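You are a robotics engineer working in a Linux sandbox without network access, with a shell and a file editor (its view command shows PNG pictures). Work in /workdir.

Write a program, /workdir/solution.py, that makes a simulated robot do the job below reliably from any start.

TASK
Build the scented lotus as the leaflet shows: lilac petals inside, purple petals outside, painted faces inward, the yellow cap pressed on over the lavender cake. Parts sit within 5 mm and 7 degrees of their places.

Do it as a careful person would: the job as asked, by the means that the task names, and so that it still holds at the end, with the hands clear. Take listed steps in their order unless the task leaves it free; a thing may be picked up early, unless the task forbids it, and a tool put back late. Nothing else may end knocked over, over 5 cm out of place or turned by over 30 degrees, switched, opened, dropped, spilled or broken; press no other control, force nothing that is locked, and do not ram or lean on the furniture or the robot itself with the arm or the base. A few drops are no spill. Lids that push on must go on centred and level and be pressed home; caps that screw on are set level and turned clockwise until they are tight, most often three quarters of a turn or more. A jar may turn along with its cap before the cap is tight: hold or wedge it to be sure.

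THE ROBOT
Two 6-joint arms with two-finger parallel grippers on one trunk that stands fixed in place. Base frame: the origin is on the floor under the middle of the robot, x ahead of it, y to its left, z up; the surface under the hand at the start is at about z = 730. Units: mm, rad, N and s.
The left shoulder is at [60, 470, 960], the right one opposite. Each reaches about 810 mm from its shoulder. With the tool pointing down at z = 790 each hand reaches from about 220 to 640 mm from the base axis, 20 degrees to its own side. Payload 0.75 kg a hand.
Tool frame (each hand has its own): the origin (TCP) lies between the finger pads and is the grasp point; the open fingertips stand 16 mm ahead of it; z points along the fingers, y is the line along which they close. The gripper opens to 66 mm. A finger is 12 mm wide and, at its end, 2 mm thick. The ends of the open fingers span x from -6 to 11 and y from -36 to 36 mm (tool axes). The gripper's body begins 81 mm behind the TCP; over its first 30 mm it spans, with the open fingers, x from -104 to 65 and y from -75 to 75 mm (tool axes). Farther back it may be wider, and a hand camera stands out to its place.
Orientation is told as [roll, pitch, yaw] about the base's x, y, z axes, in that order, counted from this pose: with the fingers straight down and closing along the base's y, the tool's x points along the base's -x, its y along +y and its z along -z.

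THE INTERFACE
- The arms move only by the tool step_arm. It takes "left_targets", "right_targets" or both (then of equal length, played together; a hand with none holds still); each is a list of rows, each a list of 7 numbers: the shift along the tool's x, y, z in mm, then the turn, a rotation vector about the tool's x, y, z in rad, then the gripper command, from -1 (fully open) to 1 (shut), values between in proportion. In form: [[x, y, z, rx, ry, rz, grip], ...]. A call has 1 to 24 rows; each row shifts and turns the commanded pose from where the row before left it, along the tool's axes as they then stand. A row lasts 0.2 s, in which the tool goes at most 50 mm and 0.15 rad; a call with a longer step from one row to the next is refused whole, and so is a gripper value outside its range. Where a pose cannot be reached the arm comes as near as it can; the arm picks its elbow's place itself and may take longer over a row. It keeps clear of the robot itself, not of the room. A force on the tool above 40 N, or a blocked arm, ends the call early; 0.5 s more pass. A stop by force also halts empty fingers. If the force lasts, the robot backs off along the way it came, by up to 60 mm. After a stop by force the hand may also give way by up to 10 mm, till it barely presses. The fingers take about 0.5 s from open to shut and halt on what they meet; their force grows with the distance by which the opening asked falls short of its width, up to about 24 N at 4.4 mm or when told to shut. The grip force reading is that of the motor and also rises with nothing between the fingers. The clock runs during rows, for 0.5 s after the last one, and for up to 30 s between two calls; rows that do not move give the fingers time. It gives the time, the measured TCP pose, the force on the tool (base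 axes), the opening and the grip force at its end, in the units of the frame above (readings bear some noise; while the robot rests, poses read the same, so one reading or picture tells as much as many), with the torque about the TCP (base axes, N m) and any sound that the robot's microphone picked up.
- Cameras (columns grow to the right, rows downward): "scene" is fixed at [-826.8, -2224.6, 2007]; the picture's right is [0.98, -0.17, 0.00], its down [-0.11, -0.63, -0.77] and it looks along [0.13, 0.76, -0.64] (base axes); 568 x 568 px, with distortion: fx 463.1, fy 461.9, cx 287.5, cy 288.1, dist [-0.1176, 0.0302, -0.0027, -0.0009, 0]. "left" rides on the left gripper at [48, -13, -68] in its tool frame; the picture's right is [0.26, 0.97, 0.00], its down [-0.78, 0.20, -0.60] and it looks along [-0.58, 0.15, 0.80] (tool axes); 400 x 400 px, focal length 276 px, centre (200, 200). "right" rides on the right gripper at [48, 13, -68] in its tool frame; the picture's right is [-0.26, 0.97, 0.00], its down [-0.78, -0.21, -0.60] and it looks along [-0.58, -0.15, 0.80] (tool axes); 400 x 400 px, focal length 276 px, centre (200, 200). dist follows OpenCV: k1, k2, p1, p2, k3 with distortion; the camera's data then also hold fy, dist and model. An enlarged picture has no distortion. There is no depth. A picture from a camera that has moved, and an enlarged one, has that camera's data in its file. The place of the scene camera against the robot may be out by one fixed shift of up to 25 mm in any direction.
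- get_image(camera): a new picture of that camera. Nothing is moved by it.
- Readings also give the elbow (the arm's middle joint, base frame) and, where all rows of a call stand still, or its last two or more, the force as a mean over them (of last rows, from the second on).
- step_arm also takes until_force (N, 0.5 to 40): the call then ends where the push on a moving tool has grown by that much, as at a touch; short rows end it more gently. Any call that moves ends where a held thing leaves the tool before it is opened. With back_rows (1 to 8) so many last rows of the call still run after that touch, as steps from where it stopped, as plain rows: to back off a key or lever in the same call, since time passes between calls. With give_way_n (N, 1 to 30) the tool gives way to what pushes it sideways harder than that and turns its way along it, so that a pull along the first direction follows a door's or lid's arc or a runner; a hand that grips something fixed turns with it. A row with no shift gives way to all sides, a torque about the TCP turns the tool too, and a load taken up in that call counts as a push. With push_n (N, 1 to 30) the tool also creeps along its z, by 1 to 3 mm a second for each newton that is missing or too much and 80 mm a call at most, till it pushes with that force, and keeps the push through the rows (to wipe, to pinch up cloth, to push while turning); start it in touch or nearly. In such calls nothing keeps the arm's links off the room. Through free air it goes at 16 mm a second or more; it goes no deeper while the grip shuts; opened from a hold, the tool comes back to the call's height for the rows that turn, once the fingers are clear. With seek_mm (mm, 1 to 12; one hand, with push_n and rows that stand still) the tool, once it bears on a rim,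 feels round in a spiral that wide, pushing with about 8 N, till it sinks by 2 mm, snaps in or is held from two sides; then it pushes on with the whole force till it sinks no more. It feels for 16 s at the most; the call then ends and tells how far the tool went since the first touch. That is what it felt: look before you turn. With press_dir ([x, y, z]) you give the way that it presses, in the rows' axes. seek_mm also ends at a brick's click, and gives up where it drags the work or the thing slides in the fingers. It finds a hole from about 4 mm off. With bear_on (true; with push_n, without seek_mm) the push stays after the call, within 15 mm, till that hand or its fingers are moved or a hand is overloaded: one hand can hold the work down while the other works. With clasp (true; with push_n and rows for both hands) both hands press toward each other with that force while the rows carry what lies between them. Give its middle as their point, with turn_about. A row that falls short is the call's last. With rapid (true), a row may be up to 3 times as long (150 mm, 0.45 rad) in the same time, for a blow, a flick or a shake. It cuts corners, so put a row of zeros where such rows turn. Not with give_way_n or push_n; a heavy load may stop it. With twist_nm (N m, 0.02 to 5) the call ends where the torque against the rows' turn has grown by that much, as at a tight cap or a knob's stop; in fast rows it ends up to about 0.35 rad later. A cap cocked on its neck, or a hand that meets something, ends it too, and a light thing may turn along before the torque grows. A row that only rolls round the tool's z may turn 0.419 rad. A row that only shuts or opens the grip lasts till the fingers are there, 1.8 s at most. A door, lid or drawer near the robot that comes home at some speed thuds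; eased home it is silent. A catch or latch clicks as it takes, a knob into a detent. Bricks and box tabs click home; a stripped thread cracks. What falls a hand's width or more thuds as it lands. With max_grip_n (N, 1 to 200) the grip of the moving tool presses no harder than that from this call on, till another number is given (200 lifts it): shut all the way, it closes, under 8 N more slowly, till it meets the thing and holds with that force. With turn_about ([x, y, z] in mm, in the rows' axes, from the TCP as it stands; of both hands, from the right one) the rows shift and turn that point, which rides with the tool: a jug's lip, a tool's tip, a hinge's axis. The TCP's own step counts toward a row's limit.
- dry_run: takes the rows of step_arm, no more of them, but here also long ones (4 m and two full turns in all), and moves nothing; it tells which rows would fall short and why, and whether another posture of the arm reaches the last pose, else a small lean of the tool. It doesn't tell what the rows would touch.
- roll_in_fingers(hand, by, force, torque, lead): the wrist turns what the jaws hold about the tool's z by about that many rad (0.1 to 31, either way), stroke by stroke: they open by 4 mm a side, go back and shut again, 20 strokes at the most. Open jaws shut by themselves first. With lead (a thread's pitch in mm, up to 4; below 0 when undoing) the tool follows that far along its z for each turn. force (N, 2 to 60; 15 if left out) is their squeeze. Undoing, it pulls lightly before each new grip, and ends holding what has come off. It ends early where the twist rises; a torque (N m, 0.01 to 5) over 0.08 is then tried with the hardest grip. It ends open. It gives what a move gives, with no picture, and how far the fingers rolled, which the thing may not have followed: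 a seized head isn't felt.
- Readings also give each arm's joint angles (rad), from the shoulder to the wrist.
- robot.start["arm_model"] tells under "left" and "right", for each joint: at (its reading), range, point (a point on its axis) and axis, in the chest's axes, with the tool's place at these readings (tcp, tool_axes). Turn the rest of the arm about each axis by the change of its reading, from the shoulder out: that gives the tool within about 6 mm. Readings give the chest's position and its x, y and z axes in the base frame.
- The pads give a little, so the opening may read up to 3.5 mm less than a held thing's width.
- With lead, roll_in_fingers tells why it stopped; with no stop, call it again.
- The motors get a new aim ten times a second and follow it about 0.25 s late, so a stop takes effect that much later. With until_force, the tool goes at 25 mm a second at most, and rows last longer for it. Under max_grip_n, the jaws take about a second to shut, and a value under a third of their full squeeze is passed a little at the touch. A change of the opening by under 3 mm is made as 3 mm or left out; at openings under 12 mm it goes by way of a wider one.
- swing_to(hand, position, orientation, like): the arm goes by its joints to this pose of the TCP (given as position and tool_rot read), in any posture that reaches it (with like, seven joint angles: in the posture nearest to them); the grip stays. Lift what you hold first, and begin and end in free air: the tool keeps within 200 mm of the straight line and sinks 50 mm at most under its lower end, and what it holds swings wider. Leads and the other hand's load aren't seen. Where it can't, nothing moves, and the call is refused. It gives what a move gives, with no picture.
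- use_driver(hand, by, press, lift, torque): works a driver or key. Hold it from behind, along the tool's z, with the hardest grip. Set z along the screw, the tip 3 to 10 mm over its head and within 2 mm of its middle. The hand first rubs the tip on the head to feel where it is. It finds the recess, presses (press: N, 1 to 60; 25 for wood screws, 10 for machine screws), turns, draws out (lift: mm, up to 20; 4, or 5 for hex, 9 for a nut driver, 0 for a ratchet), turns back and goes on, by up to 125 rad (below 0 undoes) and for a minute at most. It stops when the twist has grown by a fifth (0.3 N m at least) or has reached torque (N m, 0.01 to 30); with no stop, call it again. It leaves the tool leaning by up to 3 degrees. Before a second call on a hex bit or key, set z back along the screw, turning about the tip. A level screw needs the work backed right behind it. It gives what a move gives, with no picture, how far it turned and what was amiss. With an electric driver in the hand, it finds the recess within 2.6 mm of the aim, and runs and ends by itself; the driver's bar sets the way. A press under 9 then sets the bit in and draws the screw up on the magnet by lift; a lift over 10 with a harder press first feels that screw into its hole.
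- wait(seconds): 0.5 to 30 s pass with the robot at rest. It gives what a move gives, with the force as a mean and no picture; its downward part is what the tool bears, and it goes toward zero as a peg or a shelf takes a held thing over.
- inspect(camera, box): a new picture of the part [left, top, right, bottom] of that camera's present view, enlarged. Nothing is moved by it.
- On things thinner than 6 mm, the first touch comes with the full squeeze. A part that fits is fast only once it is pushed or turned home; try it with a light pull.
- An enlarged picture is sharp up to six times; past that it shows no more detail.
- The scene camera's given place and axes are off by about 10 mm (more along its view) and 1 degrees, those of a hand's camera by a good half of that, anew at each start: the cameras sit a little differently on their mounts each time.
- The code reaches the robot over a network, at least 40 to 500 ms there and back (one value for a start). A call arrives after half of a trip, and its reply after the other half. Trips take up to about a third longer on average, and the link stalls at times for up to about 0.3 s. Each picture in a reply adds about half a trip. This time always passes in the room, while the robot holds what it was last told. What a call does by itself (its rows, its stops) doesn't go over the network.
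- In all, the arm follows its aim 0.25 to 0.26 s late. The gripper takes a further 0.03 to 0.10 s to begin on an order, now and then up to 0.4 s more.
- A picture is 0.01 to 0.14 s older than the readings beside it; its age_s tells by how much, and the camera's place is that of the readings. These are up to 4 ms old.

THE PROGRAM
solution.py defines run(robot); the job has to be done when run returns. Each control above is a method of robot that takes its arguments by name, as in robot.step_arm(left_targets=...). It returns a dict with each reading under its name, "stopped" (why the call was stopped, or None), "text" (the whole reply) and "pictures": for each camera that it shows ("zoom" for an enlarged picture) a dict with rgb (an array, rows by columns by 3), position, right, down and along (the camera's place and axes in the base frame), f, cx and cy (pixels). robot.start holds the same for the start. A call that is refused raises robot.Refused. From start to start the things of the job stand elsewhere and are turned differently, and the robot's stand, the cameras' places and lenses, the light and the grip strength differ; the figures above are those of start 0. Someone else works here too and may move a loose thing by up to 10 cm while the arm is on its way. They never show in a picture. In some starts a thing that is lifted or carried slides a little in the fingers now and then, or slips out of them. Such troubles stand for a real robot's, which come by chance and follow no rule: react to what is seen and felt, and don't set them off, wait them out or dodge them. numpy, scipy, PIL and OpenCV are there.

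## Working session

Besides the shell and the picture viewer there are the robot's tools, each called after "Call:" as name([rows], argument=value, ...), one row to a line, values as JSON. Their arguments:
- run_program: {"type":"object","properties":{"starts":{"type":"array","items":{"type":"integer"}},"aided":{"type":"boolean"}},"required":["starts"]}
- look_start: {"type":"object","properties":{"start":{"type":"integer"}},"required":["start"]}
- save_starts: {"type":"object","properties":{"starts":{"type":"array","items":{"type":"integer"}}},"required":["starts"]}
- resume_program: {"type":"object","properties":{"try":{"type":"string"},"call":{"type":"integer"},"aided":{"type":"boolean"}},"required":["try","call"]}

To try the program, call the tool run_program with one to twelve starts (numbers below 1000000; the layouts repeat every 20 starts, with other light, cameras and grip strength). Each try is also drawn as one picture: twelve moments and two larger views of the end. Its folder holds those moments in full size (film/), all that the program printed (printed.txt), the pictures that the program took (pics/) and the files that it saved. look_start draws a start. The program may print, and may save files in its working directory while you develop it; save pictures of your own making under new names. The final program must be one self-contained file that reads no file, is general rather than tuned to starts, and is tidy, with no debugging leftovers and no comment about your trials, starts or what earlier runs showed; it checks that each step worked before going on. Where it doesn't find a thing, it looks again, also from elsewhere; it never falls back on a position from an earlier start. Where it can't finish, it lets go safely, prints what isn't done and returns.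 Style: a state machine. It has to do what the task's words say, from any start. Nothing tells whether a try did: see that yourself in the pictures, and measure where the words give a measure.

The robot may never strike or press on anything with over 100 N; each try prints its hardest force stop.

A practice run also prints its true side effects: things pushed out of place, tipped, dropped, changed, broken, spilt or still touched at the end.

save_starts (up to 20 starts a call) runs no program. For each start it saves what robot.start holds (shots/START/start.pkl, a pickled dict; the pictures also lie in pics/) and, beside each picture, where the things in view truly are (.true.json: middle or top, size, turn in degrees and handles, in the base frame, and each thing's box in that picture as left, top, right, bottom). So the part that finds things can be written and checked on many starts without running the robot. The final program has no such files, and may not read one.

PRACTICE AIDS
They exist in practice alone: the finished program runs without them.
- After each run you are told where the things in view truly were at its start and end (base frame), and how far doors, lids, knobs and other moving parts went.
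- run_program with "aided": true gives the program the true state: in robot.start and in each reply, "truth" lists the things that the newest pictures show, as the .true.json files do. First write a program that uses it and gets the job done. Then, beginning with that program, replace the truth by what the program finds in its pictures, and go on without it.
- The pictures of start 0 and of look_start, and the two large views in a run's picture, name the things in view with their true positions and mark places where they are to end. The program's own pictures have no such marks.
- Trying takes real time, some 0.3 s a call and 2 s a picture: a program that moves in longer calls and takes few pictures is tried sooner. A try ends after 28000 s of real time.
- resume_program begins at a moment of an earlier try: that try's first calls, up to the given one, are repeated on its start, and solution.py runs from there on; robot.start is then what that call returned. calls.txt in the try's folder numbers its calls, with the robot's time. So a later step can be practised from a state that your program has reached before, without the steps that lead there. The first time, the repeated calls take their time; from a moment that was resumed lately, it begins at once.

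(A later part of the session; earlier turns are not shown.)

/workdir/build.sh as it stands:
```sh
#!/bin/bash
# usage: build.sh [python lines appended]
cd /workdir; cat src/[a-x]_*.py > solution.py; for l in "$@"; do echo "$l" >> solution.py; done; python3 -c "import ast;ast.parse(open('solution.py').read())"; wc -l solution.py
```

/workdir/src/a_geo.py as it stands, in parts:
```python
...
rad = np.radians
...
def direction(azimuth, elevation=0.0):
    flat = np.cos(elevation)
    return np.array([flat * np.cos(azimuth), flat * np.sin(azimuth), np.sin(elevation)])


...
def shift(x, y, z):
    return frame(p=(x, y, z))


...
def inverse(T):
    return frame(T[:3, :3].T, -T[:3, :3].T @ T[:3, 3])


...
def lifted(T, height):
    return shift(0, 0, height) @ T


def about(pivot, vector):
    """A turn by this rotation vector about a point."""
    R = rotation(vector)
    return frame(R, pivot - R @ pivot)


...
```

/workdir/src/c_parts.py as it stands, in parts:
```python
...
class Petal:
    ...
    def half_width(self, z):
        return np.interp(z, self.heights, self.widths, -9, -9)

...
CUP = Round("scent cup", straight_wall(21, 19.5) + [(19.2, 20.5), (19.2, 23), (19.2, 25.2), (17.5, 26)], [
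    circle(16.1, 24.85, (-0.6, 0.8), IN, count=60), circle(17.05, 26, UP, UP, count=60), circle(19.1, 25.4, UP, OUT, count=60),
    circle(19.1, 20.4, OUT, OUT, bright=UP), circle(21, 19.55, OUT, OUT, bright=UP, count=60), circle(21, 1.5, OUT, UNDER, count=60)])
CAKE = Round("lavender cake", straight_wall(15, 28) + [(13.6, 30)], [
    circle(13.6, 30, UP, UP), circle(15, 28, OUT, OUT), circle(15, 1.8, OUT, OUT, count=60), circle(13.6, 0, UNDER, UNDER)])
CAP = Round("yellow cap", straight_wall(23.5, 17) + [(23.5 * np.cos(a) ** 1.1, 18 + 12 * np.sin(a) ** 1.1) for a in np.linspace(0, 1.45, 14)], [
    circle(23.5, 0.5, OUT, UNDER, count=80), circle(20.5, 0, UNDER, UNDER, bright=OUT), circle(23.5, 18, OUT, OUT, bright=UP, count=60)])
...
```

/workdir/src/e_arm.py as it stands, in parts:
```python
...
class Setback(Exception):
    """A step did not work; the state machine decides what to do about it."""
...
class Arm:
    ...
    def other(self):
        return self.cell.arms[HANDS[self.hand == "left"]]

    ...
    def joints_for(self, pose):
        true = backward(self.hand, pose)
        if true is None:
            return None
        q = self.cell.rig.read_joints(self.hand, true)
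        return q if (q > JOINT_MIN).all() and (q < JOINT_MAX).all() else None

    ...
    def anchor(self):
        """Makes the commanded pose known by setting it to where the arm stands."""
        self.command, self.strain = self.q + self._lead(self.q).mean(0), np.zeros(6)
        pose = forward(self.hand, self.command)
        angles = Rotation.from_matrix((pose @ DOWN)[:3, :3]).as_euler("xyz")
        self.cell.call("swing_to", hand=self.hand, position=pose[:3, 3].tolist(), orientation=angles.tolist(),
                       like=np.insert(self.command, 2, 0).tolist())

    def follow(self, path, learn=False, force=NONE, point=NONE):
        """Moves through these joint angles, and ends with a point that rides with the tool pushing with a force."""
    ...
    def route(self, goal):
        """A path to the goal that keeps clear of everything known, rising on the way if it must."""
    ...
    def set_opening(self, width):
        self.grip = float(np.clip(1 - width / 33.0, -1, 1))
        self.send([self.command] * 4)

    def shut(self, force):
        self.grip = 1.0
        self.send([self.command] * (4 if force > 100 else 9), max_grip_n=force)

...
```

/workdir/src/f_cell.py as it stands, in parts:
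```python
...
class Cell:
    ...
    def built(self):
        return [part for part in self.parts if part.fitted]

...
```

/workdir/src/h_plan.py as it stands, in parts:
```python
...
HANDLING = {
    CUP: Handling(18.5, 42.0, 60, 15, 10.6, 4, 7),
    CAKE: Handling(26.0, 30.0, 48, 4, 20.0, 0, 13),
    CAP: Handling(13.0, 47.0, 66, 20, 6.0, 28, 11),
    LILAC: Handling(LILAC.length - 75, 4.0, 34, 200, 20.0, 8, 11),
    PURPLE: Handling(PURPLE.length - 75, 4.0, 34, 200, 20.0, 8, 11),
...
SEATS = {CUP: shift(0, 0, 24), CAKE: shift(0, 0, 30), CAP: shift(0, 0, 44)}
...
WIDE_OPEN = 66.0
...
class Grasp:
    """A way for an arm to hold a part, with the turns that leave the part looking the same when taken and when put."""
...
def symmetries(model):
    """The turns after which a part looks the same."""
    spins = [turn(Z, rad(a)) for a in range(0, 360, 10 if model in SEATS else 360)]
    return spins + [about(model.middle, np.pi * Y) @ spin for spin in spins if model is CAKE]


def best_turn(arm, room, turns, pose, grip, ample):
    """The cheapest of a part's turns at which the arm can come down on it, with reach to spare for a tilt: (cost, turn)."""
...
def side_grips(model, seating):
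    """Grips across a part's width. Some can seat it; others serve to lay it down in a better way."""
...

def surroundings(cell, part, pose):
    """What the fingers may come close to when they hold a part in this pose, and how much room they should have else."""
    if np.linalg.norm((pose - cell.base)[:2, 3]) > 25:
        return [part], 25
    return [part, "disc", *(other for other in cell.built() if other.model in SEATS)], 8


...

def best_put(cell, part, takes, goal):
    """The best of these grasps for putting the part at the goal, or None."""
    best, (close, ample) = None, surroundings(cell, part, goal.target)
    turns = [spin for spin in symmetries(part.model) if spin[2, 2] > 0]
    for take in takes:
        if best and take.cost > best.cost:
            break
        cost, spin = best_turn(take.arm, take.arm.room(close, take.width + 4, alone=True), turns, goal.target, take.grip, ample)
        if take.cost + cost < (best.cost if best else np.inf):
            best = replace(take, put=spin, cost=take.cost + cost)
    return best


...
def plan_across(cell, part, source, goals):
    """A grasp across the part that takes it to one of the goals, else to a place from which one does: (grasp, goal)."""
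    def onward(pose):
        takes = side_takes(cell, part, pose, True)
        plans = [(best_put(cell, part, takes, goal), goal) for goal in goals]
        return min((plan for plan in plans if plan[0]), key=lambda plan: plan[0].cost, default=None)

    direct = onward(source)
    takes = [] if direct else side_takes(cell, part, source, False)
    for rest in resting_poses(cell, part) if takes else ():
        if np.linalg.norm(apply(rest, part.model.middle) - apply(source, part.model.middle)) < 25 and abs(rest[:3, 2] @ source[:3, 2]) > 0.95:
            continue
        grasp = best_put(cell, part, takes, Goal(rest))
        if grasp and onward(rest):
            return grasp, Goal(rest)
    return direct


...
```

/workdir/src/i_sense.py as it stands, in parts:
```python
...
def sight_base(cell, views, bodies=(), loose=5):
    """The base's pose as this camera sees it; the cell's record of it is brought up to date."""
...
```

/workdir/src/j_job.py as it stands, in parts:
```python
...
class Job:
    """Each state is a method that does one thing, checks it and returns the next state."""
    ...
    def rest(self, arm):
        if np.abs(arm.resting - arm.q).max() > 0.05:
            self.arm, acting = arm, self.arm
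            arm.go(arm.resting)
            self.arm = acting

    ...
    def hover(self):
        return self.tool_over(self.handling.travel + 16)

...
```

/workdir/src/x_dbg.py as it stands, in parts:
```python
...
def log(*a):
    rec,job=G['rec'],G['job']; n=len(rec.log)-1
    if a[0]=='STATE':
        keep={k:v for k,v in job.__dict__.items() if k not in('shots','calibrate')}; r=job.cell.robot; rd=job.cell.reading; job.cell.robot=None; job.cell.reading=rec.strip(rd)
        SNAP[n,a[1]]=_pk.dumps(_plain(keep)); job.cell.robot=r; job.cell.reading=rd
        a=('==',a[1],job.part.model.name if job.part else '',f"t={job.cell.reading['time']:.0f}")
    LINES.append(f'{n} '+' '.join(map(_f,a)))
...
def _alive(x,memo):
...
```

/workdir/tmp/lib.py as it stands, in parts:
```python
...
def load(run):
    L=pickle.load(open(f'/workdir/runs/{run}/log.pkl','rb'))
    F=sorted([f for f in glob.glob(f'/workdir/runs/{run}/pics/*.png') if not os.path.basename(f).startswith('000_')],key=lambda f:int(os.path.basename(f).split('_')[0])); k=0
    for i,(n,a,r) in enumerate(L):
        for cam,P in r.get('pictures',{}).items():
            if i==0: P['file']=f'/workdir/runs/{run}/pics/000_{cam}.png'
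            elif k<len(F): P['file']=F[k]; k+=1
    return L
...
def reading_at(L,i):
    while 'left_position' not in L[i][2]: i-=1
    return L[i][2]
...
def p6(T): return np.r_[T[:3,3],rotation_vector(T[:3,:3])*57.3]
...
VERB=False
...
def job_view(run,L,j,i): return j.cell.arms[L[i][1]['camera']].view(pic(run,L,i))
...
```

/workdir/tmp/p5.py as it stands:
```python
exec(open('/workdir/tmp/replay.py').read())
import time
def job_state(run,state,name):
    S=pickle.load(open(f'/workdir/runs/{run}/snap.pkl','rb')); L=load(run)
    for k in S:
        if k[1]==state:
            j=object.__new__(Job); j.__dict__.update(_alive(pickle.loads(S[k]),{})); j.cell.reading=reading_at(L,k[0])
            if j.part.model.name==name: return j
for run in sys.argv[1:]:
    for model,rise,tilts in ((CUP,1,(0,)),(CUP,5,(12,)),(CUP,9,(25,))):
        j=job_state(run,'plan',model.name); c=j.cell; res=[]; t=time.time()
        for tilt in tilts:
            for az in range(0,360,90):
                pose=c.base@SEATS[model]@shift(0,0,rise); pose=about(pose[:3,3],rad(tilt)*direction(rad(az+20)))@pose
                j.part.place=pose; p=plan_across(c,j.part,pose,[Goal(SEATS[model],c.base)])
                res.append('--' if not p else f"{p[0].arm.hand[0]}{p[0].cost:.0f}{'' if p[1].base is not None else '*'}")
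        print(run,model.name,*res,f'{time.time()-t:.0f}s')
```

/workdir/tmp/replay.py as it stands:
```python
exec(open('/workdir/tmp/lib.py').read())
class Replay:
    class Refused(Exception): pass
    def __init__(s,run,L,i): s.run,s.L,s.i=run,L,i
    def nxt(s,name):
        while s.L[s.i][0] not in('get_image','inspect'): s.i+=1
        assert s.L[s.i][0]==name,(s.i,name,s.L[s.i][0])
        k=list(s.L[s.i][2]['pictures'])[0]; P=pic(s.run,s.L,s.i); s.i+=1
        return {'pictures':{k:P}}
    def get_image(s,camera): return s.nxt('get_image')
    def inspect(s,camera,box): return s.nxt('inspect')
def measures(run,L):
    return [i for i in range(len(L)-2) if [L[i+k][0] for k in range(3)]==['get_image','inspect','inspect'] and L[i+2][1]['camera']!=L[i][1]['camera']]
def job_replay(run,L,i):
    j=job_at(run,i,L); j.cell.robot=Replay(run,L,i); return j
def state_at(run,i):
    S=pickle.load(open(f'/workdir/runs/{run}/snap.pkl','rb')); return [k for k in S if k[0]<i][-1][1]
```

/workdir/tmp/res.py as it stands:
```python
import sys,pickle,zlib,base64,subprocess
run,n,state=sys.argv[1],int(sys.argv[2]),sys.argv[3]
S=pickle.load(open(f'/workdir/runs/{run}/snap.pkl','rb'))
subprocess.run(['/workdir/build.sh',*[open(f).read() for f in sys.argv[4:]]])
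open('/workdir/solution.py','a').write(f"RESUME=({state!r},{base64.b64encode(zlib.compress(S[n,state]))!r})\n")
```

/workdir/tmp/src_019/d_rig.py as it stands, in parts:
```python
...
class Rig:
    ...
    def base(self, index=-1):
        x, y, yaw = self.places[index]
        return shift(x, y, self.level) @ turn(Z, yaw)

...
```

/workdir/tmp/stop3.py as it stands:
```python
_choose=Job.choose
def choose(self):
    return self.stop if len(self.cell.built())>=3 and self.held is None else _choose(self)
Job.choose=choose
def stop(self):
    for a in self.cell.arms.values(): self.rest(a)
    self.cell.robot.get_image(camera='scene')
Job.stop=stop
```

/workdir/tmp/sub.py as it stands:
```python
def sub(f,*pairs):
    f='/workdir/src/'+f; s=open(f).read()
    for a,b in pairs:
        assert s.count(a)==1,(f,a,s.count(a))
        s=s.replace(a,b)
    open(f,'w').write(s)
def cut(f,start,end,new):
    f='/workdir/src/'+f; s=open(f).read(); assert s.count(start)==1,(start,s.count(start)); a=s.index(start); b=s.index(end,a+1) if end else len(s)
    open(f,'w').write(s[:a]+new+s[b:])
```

Call:
resume_program(try="036_start184", call=67)

```text
start 184: the program ran to its end; ended at 280 s after 87 calls; force stops 0; side effects: none; picture: runs/038_start184/film.png
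truly, at the start (base frame, mm): scent cup middle [394.0, 392.0, 752.0], turned -175.0 degrees; lavender cake middle [509.0, 197.0, 754.0], turned 170.0 degrees; lilac petal middle [428.0, 329.0, 810.0], turned -90.0 degrees; lilac petal middle [488.0, 366.0, 810.0], turned -90.0 degrees; lilac petal middle [548.0, 403.0, 810.0], turned -90.0 degrees; purple petal middle [301.0, -195.0, 825.0], turned -90.0 degrees; purple petal middle [361.0, -232.0, 825.0], turned -90.0 degrees; purple petal middle [421.0, -269.0, 825.0], turned -90.0 degrees; purple petal middle [481.0, -306.0, 825.0], turned -90.0 degrees; purple petal middle [541.0, -343.0, 825.0], turned -90.0 degrees; flower heart cap middle [460.0, -181.0, 754.0], turned -175.0 degrees; lotus base middle [465.0, 30.0, 764.0], turned -90.0 degrees; grey craft board middle [430.0, 30.0, 744.0], turned -90.0 degrees
truly, at the end (base frame, mm): scent cup middle [465.0, 31.0, 776.0], turned -75.0 degrees; lavender cake middle [465.0, 30.0, 784.0], turned 160.0 degrees; purple petal middle [299.0, -195.0, 825.0], turned -90.0 degrees; purple petal middle [359.0, -232.0, 825.0], turned -90.0 degrees; purple petal middle [419.0, -269.0, 825.0], turned -90.0 degrees; purple petal middle [479.0, -306.0, 825.0], turned -90.0 degrees; purple petal middle [539.0, -343.0, 825.0], turned -90.0 degrees; flower heart cap middle [465.0, 31.0, 798.0], turned 5.0 degrees
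last: 85 == stop yellow cap t=276 built 3
```

```bash
cd /workdir && head -30 runs/038_start184/trace.txt | cut -c1-140; python3 tmp/res.py 036_start184 81 examine tmp/stop3.py
```

```text
0 == align scent cup t=131
2 base 0.78 445 [ 0.2 -1.4 -1.1  0.1  0.3 -0. ]
2 held 0.83 577 [ 2.2  0.1  5.4 -0.  -1.   0. ]
2 held again 0.83 581 [ 2.1  0.1  5.4  0.  -1.1  0. ]
2 held final 0.79 577 [ 0.1  0.   0.  -0.   0.2  0. ]
2 offset [-1.9  1.1 20.9] [-0.2  1.1 -0.3]
2 == enter scent cup t=131
3 lower 15.10 0.00 [-1.6  0.7 14.6] [-6.5  7.8  1.5] 36.40 None
5 mouth [ 0.2  0.5 15.1]
6 lower 2.60 0.00 [-0.5 -1.   1.9] [ 1.5 -1.6  5.6] 36.40 None
6 == press scent cup t=140
7 lower -2 0 [ 0.5 -0.8  0. ] [-1.5 -0.5 10.7] 36.40 None
8 lower -2 4 [ 1.  -0.9 -0.1] [-0.7 -0.5 16.5] 36.40 None
10 base 0.80 530 [ 0.1 -0.4 -1.3  0.   0.2  0. ]
10 held 0.82 523 [-0.7  0.1  0.4 -0.3 -1.   0.1]
10 held final 0.78 516 [ 0.4 -0.  -0.3  0.1  0.6 -0. ]
10 pressed [ 1.2 -0.4  0.1] [-0.5 -0.  57. ]
10 == release scent cup t=142
13 == choose scent cup t=147
13 == check scent cup t=147
18 base 0.73 1161 [-0.2  2.7 -1.  -0.1  0.1  0.1]
18 seated scent cup 0.80 648 [ 0.  -0.4  0.8  0.1  0.2 -0. ]
18 == choose scent cup t=154
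18 == examine lavender cake t=154
25 posture (0.79 0.81 312 [ 0. -0.  1.]) (0.80 0.81 311 [-0. -0.  1.]) (0.80 0.81 312 [-0. -0.  1.]) (0.79 0.81 312 [-0. -0.  1.]) (0.80 0.8
25 examined [508.  191.8 753.6] [ 0. -0.  1.] [507.7 192.1 754.7]
25 == plan lavender cake t=164
25 grasp left [ 0.2  0.  -1. ] 0.10 48 [461.9  27.4 771.3]
25 == approach lavender cake t=164
30 loose 0.79 308 [-1.   0.3  2.3  0.3  0.1 -0. ] [507.  192.1 755.9]
2453 solution.py
```

Call:
resume_program(try="036_start184", call=81)

```text
start 184: the program ran to its end; ended at 478 s after 141 calls; force stops 0; side effects: none; picture: runs/039_start184/film.png
truly, at the start (base frame, mm): scent cup middle [394.0, 392.0, 752.0], turned -175.0 degrees; lavender cake middle [509.0, 197.0, 754.0], turned 170.0 degrees; lilac petal middle [428.0, 329.0, 810.0], turned -90.0 degrees; lilac petal middle [488.0, 366.0, 810.0], turned -90.0 degrees; lilac petal middle [548.0, 403.0, 810.0], turned -90.0 degrees; purple petal middle [301.0, -195.0, 825.0], turned -90.0 degrees; purple petal middle [361.0, -232.0, 825.0], turned -90.0 degrees; purple petal middle [421.0, -269.0, 825.0], turned -90.0 degrees; purple petal middle [481.0, -306.0, 825.0], turned -90.0 degrees; purple petal middle [541.0, -343.0, 825.0], turned -90.0 degrees; flower heart cap middle [460.0, -181.0, 754.0], turned -175.0 degrees; lotus base middle [465.0, 30.0, 764.0], turned -90.0 degrees; grey craft board middle [430.0, 30.0, 744.0], turned -90.0 degrees
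truly, at the end (base frame, mm): scent cup middle [466.0, 30.0, 780.0], turned -75.0 degrees; lavender cake middle [509.0, 197.0, 754.0], turned 170.0 degrees; lilac petal middle [308.0, 255.0, 810.0], turned -90.0 degrees; lilac petal middle [368.0, 292.0, 810.0], turned -90.0 degrees; lilac petal middle [428.0, 329.0, 810.0], turned -90.0 degrees; lilac petal middle [488.0, 366.0, 810.0], turned -90.0 degrees; lilac petal middle [548.0, 403.0, 810.0], turned -90.0 degrees; purple petal middle [301.0, -195.0, 825.0], turned -90.0 degrees; purple petal middle [361.0, -232.0, 825.0], turned -90.0 degrees; purple petal middle [421.0, -269.0, 825.0], turned -90.0 degrees; purple petal middle [481.0, -306.0, 825.0], turned -90.0 degrees; purple petal middle [541.0, -343.0, 825.0], turned -90.0 degrees; flower heart cap middle [460.0, -181.0, 754.0], turned -175.0 degrees
Setback: no arm can get at the scent cup None
Setback: no arm can get at the scent cup None
Setback: no arm can get at the scent cup None
Setback: no arm can get at the scent cup None
Setback: no arm can get at the scent cup None
Setback: no arm can get at the scent cup None
Setback: no arm can get at the scent cup None
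Setback: no arm can get at the scent cup None
Setback: no arm can get at the scent cup None
Setback: no arm can get at the scent cup None
Setback: no arm can get at the scent cup None
Setback: no arm can get at the scent cup None
Setback: no arm can get at the scent cup None
Setback: no arm can get at the scent cup None
last: 139 == stop scent cup t=473 built 0
```

```bash
cd /workdir && head -36 runs/039_start184/trace.txt | cut -c1-140
```

```text
0 == examine scent cup t=154
8 posture (0.86 0.19 724 [0.2 0.  1. ]) (0.86 0.19 718 [0.2 0.  1. ]) (0.86 0.19 719 [0.2 0.  1. ]) (0.86 0.19 720 [0.2 0.  1. ]) (0.84 0.19
8 examined [463.4  25.1 780.3] [0.2 0.  1. ] [460.1  24.3 798.3]
8 == plan scent cup t=168
8 == make_room scent cup t=168
8 SETBACK no arm can get at the scent cup
8 == recover scent cup t=168
9 == choose scent cup t=175
9 == examine scent cup t=175
18 posture (0.86 0.19 720 [0.2 0.  1. ]) (0.86 0.19 721 [ 0.2 -0.   1. ]) (0.85 0.19 720 [0.2 0.  1. ]) (0.85 0.19 721 [0.2 0.  1. ]) (0.84 
18 examined [463.4  25.7 778.1] [0.2 0.  1. ] [462.6  25.5 793.1]
18 == plan scent cup t=192
18 == make_room scent cup t=192
18 SETBACK no arm can get at the scent cup
18 == recover scent cup t=192
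19 == choose scent cup t=198
19 == examine scent cup t=198
28 posture (0.85 0.18 722 [ 0.2 -0.   1. ]) (0.85 0.18 724 [0.2 0.  1. ]) (0.85 0.18 720 [0.2 0.  1. ]) (0.85 0.18 718 [0.2 0.  1. ]) (0.83 
28 examined [463.7  25.8 779.2] [ 0.2 -0.   1. ] [463.2  25.5 793.1]
28 == plan scent cup t=214
28 == make_room scent cup t=214
28 SETBACK no arm can get at the scent cup
28 == recover scent cup t=214
29 == choose scent cup t=221
29 == examine scent cup t=221
38 posture (0.86 0.20 720 [0.2 0.  1. ]) (0.86 0.20 721 [0.2 0.  1. ]) (0.86 0.20 721 [0.2 0.  1. ]) (0.86 0.20 724 [ 0.2 -0.   1. ]) (0.85 
38 examined [463.6  25.3 780.1] [0.2 0.  1. ] [462.2  26.3 795.3]
38 == plan scent cup t=238
38 == make_room scent cup t=238
38 SETBACK no arm can get at the scent cup
38 == recover scent cup t=238
39 == choose scent cup t=244
39 == examine scent cup t=244
48 posture (0.85 0.17 719 [0.2 0.  1. ]) (0.85 0.17 721 [0.2 0.  1. ]) (0.84 0.17 718 [0.2 0.  1. ]) (0.83 0.17 719 [ 0.1 -0.   1. ]) (0.81 
48 examined [463.7  25.5 778.2] [0.2 0.  1. ] [461.7  25.9 793.5]
48 == plan scent cup t=261
```

```bash
cd /workdir && cat > tmp/p6.py <<'EOF'
exec(open('/workdir/tmp/replay.py').read())
run='039_start184'; L=load(run); S=pickle.load(open(f'/workdir/runs/{run}/snap.pkl','rb'))
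j=object.__new__(Job); j.__dict__.update(_alive(pickle.loads(S[8,'plan']),{})); c=j.cell; c.reading=reading_at(L,8)
part=j.part; print(p6(c.base),p6(inverse(c.base)@part.place), (inverse(c.base)@part.place)[:3,2])
def best(src):
  for arm in c.arms.values():
    close,ample=surroundings(c,part,src)
    for op in (60,50,46):
        room=arm.room(close,op,alone=True); res=[]
        for grip in side_grips(CUP,True):
            for spin in symmetries(CUP):
                tool=src@spin@grip; Q=[arm.joints_for(t) for t in (tool,lifted(tool,32),tool@shift(0,0,-45))]
                if all(q is not None for q in Q): res.append(min(room(q) for q in Q))
        print(arm.hand,op,len(res),np.sort(res)[::-1][:4].round(1))
best(part.place)
v=[job_view(run,L,j,i) for i in (7,8)]; VERB=True; sight_base(c,v); print(p6(inverse(c.base)@part.place)); best(part.place)
print(plan_across(c,part,part.place,[j.goal]) is not None)
EOF
python3 tmp/p6.py
```

```text
[462.1   25.08 741.25   0.     0.    -0.71] [-1.22 -0.12 26.25 -0.56 11.32 -0.  ] [0.2  0.01 0.98]
left 60 137 [0.1 0.  0.  0. ]
left 50 137 [3.7 3.1 3.1 2.6]
left 46 137 [5.  4.8 4.5 4.5]
right 60 87 [0.1 0.  0.  0. ]
right 50 87 [3.7 3.1 3.1 2.2]
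right 46 87 [5.  4.8 4.3 3.5]
base 0.29 1387 [ 3.27 -0.6   0.39 -0.49 -0.38 -1.36]Traceback (most recent call last):
  File "/workdir/tmp/p6.py", line 16, in <module>
    v=[job_view(run,L,j,i) for i in (7,8)]; VERB=True; sight_base(c,v); print(p6(inverse(c.base)@part.place)); best(part.place)
                                                       ~~~~~~~~~~^^^^^
  File "/workdir/src/i_sense.py", line 38, in sight_base
    raise Setback("the base is not where it was")
Setback: the base is not where it was
```

```bash
cd /workdir && cat > tmp/e1.py <<'EOF'
exec(open('/workdir/tmp/sub.py').read())
cut('h_plan.py','def surroundings(','def best_put(','''def in_nest(cell, pose):
    """Whether a pose lies in the middle of the base, where the sockets leave the fingers little room."""
    return np.linalg.norm((pose - cell.base)[:2, 3]) < 25


def surroundings(cell, part, pose):
    """What the fingers may come close to at a part in this pose, and how much room they should have otherwise."""
    return ([part, "disc", *(other for other in cell.built() if other.model in SEATS)], 8) if in_nest(cell, pose) else ([part], 25)


def side_takes(cell, part, source, seating):
    """Ways to take a part across its width, best first."""
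    model, takes, turns = part.model, [], symmetries(part.model)
    width, widest = (HANDLING[model].width, HANDLING[model].opening) if model in SEATS else (2 * model.half_width(model.waist), WIDE_OPEN)
    close, ample = surroundings(cell, part, source)
    wide, narrow = (width + 9, width + 4.5) if in_nest(cell, source) else (widest, width + 8)
    for arm, opening in product(cell.arms.values(), (wide, narrow)):
        room = arm.room(close, opening, alone=True)
        for grip in side_grips(model, seating):
            cost, spin = best_turn(arm, room, turns, source, grip, ample)
            if cost < np.inf:
                takes.append(Grasp(arm, grip, width, opening, take=spin, cost=cost + 1.5 * (opening < wide)))
    return sorted(takes, key=lambda g: g.cost)


''')
EOF
python3 tmp/e1.py; python3 tmp/p5.py 036_start186 036_start184;  python3 tmp/res.py 036_start184 81 examine tmp/stop3.py
```

```text
036_start186 scent cup l5 l5 l5 l5 4s
036_start186 scent cup -- -- -- -- 7s
036_start186 scent cup l8* -- -- -- 11s
036_start184 scent cup l3 l3 l3 l3 12s
036_start184 scent cup l2 l3 l2 l3 12s
036_start184 scent cup l7 l5 l2 l3 12s
2457 solution.py
```

Call:
resume_program(try="036_start184", call=81)

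```text
start 184: the program ran to its end; ended at 339 s after 104 calls; force stops 0; side effects: none; picture: runs/040_start184/film.png
truly, at the start (base frame, mm): scent cup middle [394.0, 392.0, 752.0], turned -175.0 degrees; lavender cake middle [509.0, 197.0, 754.0], turned 170.0 degrees; lilac petal middle [428.0, 329.0, 810.0], turned -90.0 degrees; lilac petal middle [488.0, 366.0, 810.0], turned -90.0 degrees; lilac petal middle [548.0, 403.0, 810.0], turned -90.0 degrees; purple petal middle [301.0, -195.0, 825.0], turned -90.0 degrees; purple petal middle [361.0, -232.0, 825.0], turned -90.0 degrees; purple petal middle [421.0, -269.0, 825.0], turned -90.0 degrees; purple petal middle [481.0, -306.0, 825.0], turned -90.0 degrees; purple petal middle [541.0, -343.0, 825.0], turned -90.0 degrees; flower heart cap middle [460.0, -181.0, 754.0], turned -175.0 degrees; lotus base middle [465.0, 30.0, 764.0], turned -90.0 degrees; grey craft board middle [430.0, 30.0, 744.0], turned -90.0 degrees
truly, at the end (base frame, mm): scent cup middle [465.0, 31.0, 776.0], turned -76.0 degrees; lavender cake middle [466.0, 31.0, 784.0], turned 160.0 degrees; purple petal middle [299.0, -195.0, 825.0], turned -90.0 degrees; purple petal middle [359.0, -232.0, 825.0], turned -90.0 degrees; purple petal middle [419.0, -269.0, 825.0], turned -90.0 degrees; purple petal middle [479.0, -306.0, 825.0], turned -90.0 degrees; purple petal middle [539.0, -343.0, 825.0], turned -90.0 degrees; flower heart cap middle [465.0, 31.0, 798.0], turned 5.0 degrees
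last: 102 == stop yellow cap t=334 built 3
```

```bash
cd /workdir && head -36 runs/040_start184/trace.txt | cut -c1-140
```

```text
0 == examine scent cup t=154
8 posture (0.85 0.15 721 [0.2 0.  1. ]) (0.85 0.15 721 [0.2 0.  1. ]) (0.84 0.15 719 [ 0.2 -0.   1. ]) (0.83 0.16 719 [ 0.1 -0.   1. ]) (0.8
8 examined [463.3  25.4 779. ] [0.2 0.  1. ] [460.4  25.3 795.3]
8 == plan scent cup t=168
8 grasp left [ 0.3  0.  -0.9] 3.93 46.50 [462.1  25.1 765.3]
8 == approach scent cup t=168
13 loose 0.84 718 [-0.1  0.3  2.3  0.5  0.3 -0.1] [463.4  25.5 781.3]
13 == take scent cup t=180
18 grip 40.00 15.50
19 == carry scent cup t=192
20 == align scent cup t=194
22 base 0.78 481 [-0.8  0.3 -1.7  0.1  0.4  0. ]
22 held 0.82 565 [ 0.1 -0.7 -1.9  2.5  2.  -1. ]
22 held final 0.78 566 [ 0.  -0.  -0.   0.1 -0.1 -0. ]
22 offset [-1.1 -1.8 28.8] [ 2.9 -1.3 -0.2]
22 == enter scent cup t=194
23 lower 15.10 0.00 [-1.   0.6 15.7] [-5.2  5.6  1.5] 40.00 None
23 mouth [-1.   0.6 15.7]
24 lower 2.60 0.00 [ 0.3 -0.3  3.4] [-0.  -0.5  2.4] 40.00 None
24 == press scent cup t=199
25 lower -2 0 [ 0.4 -1.4  0.7] [-0.1 -1.6  8.3] 40.00 None
26 lower -2 4 [ 0.8 -1.1  0.7] [-8.7 10.9  8. ] 40.00 None
28 base 0.78 512 [ 0.3 -0.5 -1.3  0.1  0.4  0. ]
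28 held 0.81 503 [-0.3  0.1  0.2 -0.1 -0.4  0. ]
28 held final 0.76 496 [ 0.1 -0.  -0.   0.1  0.1 -0. ]
28 pressed [ 0.7 -0.6  0.3] [-0.3  0.2 57. ]
28 == release scent cup t=201
31 == choose scent cup t=206
31 == check scent cup t=206
36 base 0.73 1162 [-0.5  2.1 -0.8 -0.1  0.1  0. ]
36 seated scent cup 0.79 646 [ 0.1 -0.4  0.7  0.   0.3 -0. ]
36 == choose scent cup t=213
36 == examine lavender cake t=213
43 posture (0.79 0.80 313 [-0. -0.  1.]) (0.79 0.80 312 [-0.  0.  1.]) (0.79 0.80 311 [-0. -0.  1.]) (0.79 0.80 311 [-0. -0.  1.]) (0.79 0.8
43 examined [507.5 192.1 752.7] [-0. -0.  1.] [507.1 192.3 754.1]
43 == plan lavender cake t=223
```

```bash
cd /workdir && cat > tmp/p6.py <<'EOF'
exec(open('/workdir/tmp/p5.py').read().split('for run in')[0])
j=job_state('036_start186','plan',CUP.name); c=j.cell; part=j.part
for az in range(0,360,90):
    pose=c.base@SEATS[CUP]@shift(0,0,5); src=about(pose[:3,3],rad(12)*direction(rad(az+20)))@pose; part.place=src
    print(az,src[:3,2],[(g.arm.hand,round(g.cost,1),round(np.degrees(np.arccos(-g.grip[2,2])))) for g in side_takes(c,part,src,True)])
    for arm in c.arms.values():
        close,ample=surroundings(c,part,src); room=arm.room(close,46.5,alone=True); res=[]
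        for grip in side_grips(CUP,True):
            for spin in symmetries(CUP):
                tool=src@spin@grip; Q=[arm.joints_for(t) for t in (tool,lifted(tool,32),tool@shift(0,0,-45))]
                if all(q is not None for q in Q): res.append(min(room(q) for q in Q))
        print('  ',arm.hand,len(res),np.sort(res)[::-1][:4].round(1))
EOF
python3 tmp/p6.py
```

```text
0 [ 0.07 -0.2   0.98] [('left', np.float64(1.7), 44), ('left', np.float64(1.8), 44), ('left', np.float64(2.4), 52), ('left', np.float64(2.5), 44), ('left', np.float64(3.1), 44), ('left', np.float64(3.3), 52), ('left', np.float64(4.2), 36), ('left', np.float64(4.4), 36), ('left', np.float64(5.0), 36)]
   left 45 [5.4 5.2 5.2 4.8]
   right 43 [0.5 0.  0.  0. ]
90 [0.2  0.07 0.98] [('left', np.float64(3.2), 44)]
   left 56 [4.5 3.8 2.8 2.4]
   right 11 [2.2 1.1 0.7 0. ]
180 [-0.07  0.2   0.98] [('left', np.float64(5.9), 10), ('left', np.float64(6.4), 10)]
   left 124 [4.5 4.4 3.2 3. ]
   right 21 [2.3 1.2 0.1 0. ]
270 [-0.2  -0.07  0.98] []
   left 91 [2.1 1.8 1.5 0.6]
   right 58 [2.1 1.4 1.2 1.1]
```

```bash
cd /workdir && cat > tmp/e1.py <<'EOF'
exec(open('/workdir/tmp/sub.py').read())
sub('h_plan.py',("takes = [] if direct else side_takes(cell, part, source, False)","takes = [] if direct else side_takes(cell, part, source, False) or side_takes(cell, part, source, True)"))
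EOF
python3 tmp/e1.py; python3 tmp/p5.py 036_start186; cat tmp/plan1.py; ls tmp/*.py | tr '\n' ' '
```

```text
036_start186 scent cup l5 l5 l5 l5 4s
036_start186 scent cup l3* l5* l6* -- 26s
036_start186 scent cup l8* -- l5* -- 21s
exec(open('/workdir/tmp/lib.py').read())
import time
LAY={0:((455,189),(514,219),(329,-321)),1:((314,340),(349,220),(465,-132)),2:((506,282),(584,333),(472,-75)),3:((288,85),(363,182),(575,-206)),4:((394,392),(509,197),(460,-181)),5:((596,365),(446,266),(382,-109)),6:((518,260),(654,215),(562,186)),7:((329,434),(593,223),(550,-208)),8:((361,367),(593,341),(295,4)),9:((399,386),(495,474),(450,-136)),10:((351,226),(317,29),(563,-154)),11:((347,142),(419,289),(582,-189)),12:((485,452),(498,228),(449,-197)),13:((522,252),(304,-32),(403,-139)),14:((525,261),(730,375),(589,-140)),15:((581,316),(504,431),(477,-169)),16:((353,-134),(539,278),(362,-347)),17:((455,505),(588,440),(313,-8)),18:((362,400),(556,298),(371,-134)),19:((517,263),(400,200),(563,-192))}
OFF={2:(50,50),11:(50,50),5:(0,50),7:(0,50),6:(100,0),14:(100,0),9:(50,0),17:(50,100)}
def lying(m,p,a,roll=0): return shift(*p)@turn(Z,a)@turn(Y,np.pi/2)@turn(Z,roll)@shift(*-m.middle)
def mk(s):
    c=Cell(FakeRobot(pickle.load(open('shots/0/start.pkl','rb')))); c.unseen=0
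    o=np.array([*OFF.get(s,(0,0)),0]); c.base=shift(*(o+[465,30,739])); c.lay_out(c.base[:3,3])
    for p,x in zip(c.parts,LAY[s]): p.place=shift(*x,739)
    if s in(9,14): c.parts[1].place=lying(CAKE,(*LAY[s][1],745),rad(84 if s==9 else 6))
    for i in range(5): c.add_petal(LILAC,shift(*(o+[307+60*i,255+37*i,743]))); c.add_petal(PURPLE,shift(*(o+[306+60*i,-195-37*i,743])))
    return c
def tell(c,p,pl):
    if not pl: return 'NONE'
    g,goal=pl; q=g.arm.joints_for(c.pose(p)@g.take@g.grip)
    return f'{g.arm.hand[0]} lean {np.degrees(np.arctan2(-g.grip[0,2],-g.grip[2,2])):3.0f} op {g.opening:.0f} cost {g.cost:.1f} room {g.arm.room([p],g.opening,True)(q):2.0f}'+('' if goal.base is not None else f' relay {goal.seat[:3,3].round()} {goal.seat[:3,2].round(1)}')
if __name__=='__main__':
  for s in map(int,sys.argv[1:]):
    c=mk(s); out=[]; t0=time.time()
    for p in c.parts[:3]:
        goal=Goal(SEATS[p.model],c.base); pl=plan_across(c,p,p.place,[goal]); out.append(tell(c,p,pl))
        if not pl:
            k=c.parts[7]; g,to=plan_by_faces(c,k,parking_goals(c,k)[::2]); k.place=k.holder=None; k.seat=to.seat; out.append(f'park {to.seat[:2,3]} {g.cost:.1f}'); out.append(tell(c,p,plan_across(c,p,p.place,[goal])))
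        p.seat=SEATS[p.model]; p.fitted=True
    print(s,*out,round(time.time()-t0,1),sep=' | ')
tmp/ba.py tmp/cal.py tmp/d1.py tmp/d2.py tmp/e1.py tmp/exp1.py tmp/exp2.py tmp/exp3.py tmp/extra.py tmp/fing.py tmp/fing2.py tmp/fing3.py tmp/fit.py tmp/fit2.py tmp/fr.py tmp/h1.py tmp/h2.py tmp/h3.py tmp/h4.py tmp/h5.py tmp/h6.py tmp/h7.py tmp/l1.py tmp/lib.py tmp/mont.py tmp/ms.py tmp/ms2.py tmp/o1.py tmp/p4.py tmp/p5.py tmp/p6.py tmp/paint.py tmp/pet.py tmp/plan1.py tmp/plan2.py tmp/plan3.py tmp/r1.py tmp/r2.py tmp/replay.py tmp/res.py tmp/s1.py tmp/s2.py tmp/s3.py tmp/s4.py tmp/s5.py tmp/s6.py tmp/solution_026.py tmp/solution_036.py tmp/stop3.py tmp/sub.py tmp/sum.py tmp/t.py tmp/t2.py tmp/t3.py tmp/t4.py tmp/t5.py tmp/tr.py tmp/v.py tmp/v1.py tmp/v2.py tmp/v3.py 
```

```bash
cd /workdir && cat > tmp/drop.py <<'EOF'
_carry=Job.carry
def carry(self):
    rng=np.random.default_rng(int(abs(self.cell.robot.start['left_position'][0]*1000+self.cell.robot.start['right_position'][1]*77)))
    model=[CUP,CUP,CUP,CUP,CAKE,CAP][rng.integers(6)]; f=rng.uniform(0.1,1.0)
    if self.part.model is model and not G.get('dropped'):
        G['dropped']=True; arm=self.arm=self.grasp.arm; self.rest(arm.other)
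        path=arm.route(arm.joints_for(self.hover())); arm.follow(path[:max(2,int(f*len(path)))])
        log('DROP',model.name,f,(arm.pose@self.held)[:3,3]); print('DROP',model.name,round(f,2),(arm.pose@self.held)[:3,3].round())
        arm.set_opening(arm.opening+7); arm.shut(20); arm.anchor()
        raise Setback('dropped on purpose')
    return _carry(self)
Job.carry=carry
EOF
./build.sh "$(cat tmp/drop.py)" "$(cat tmp/stop3.py)"
```

```text
2468 solution.py
```

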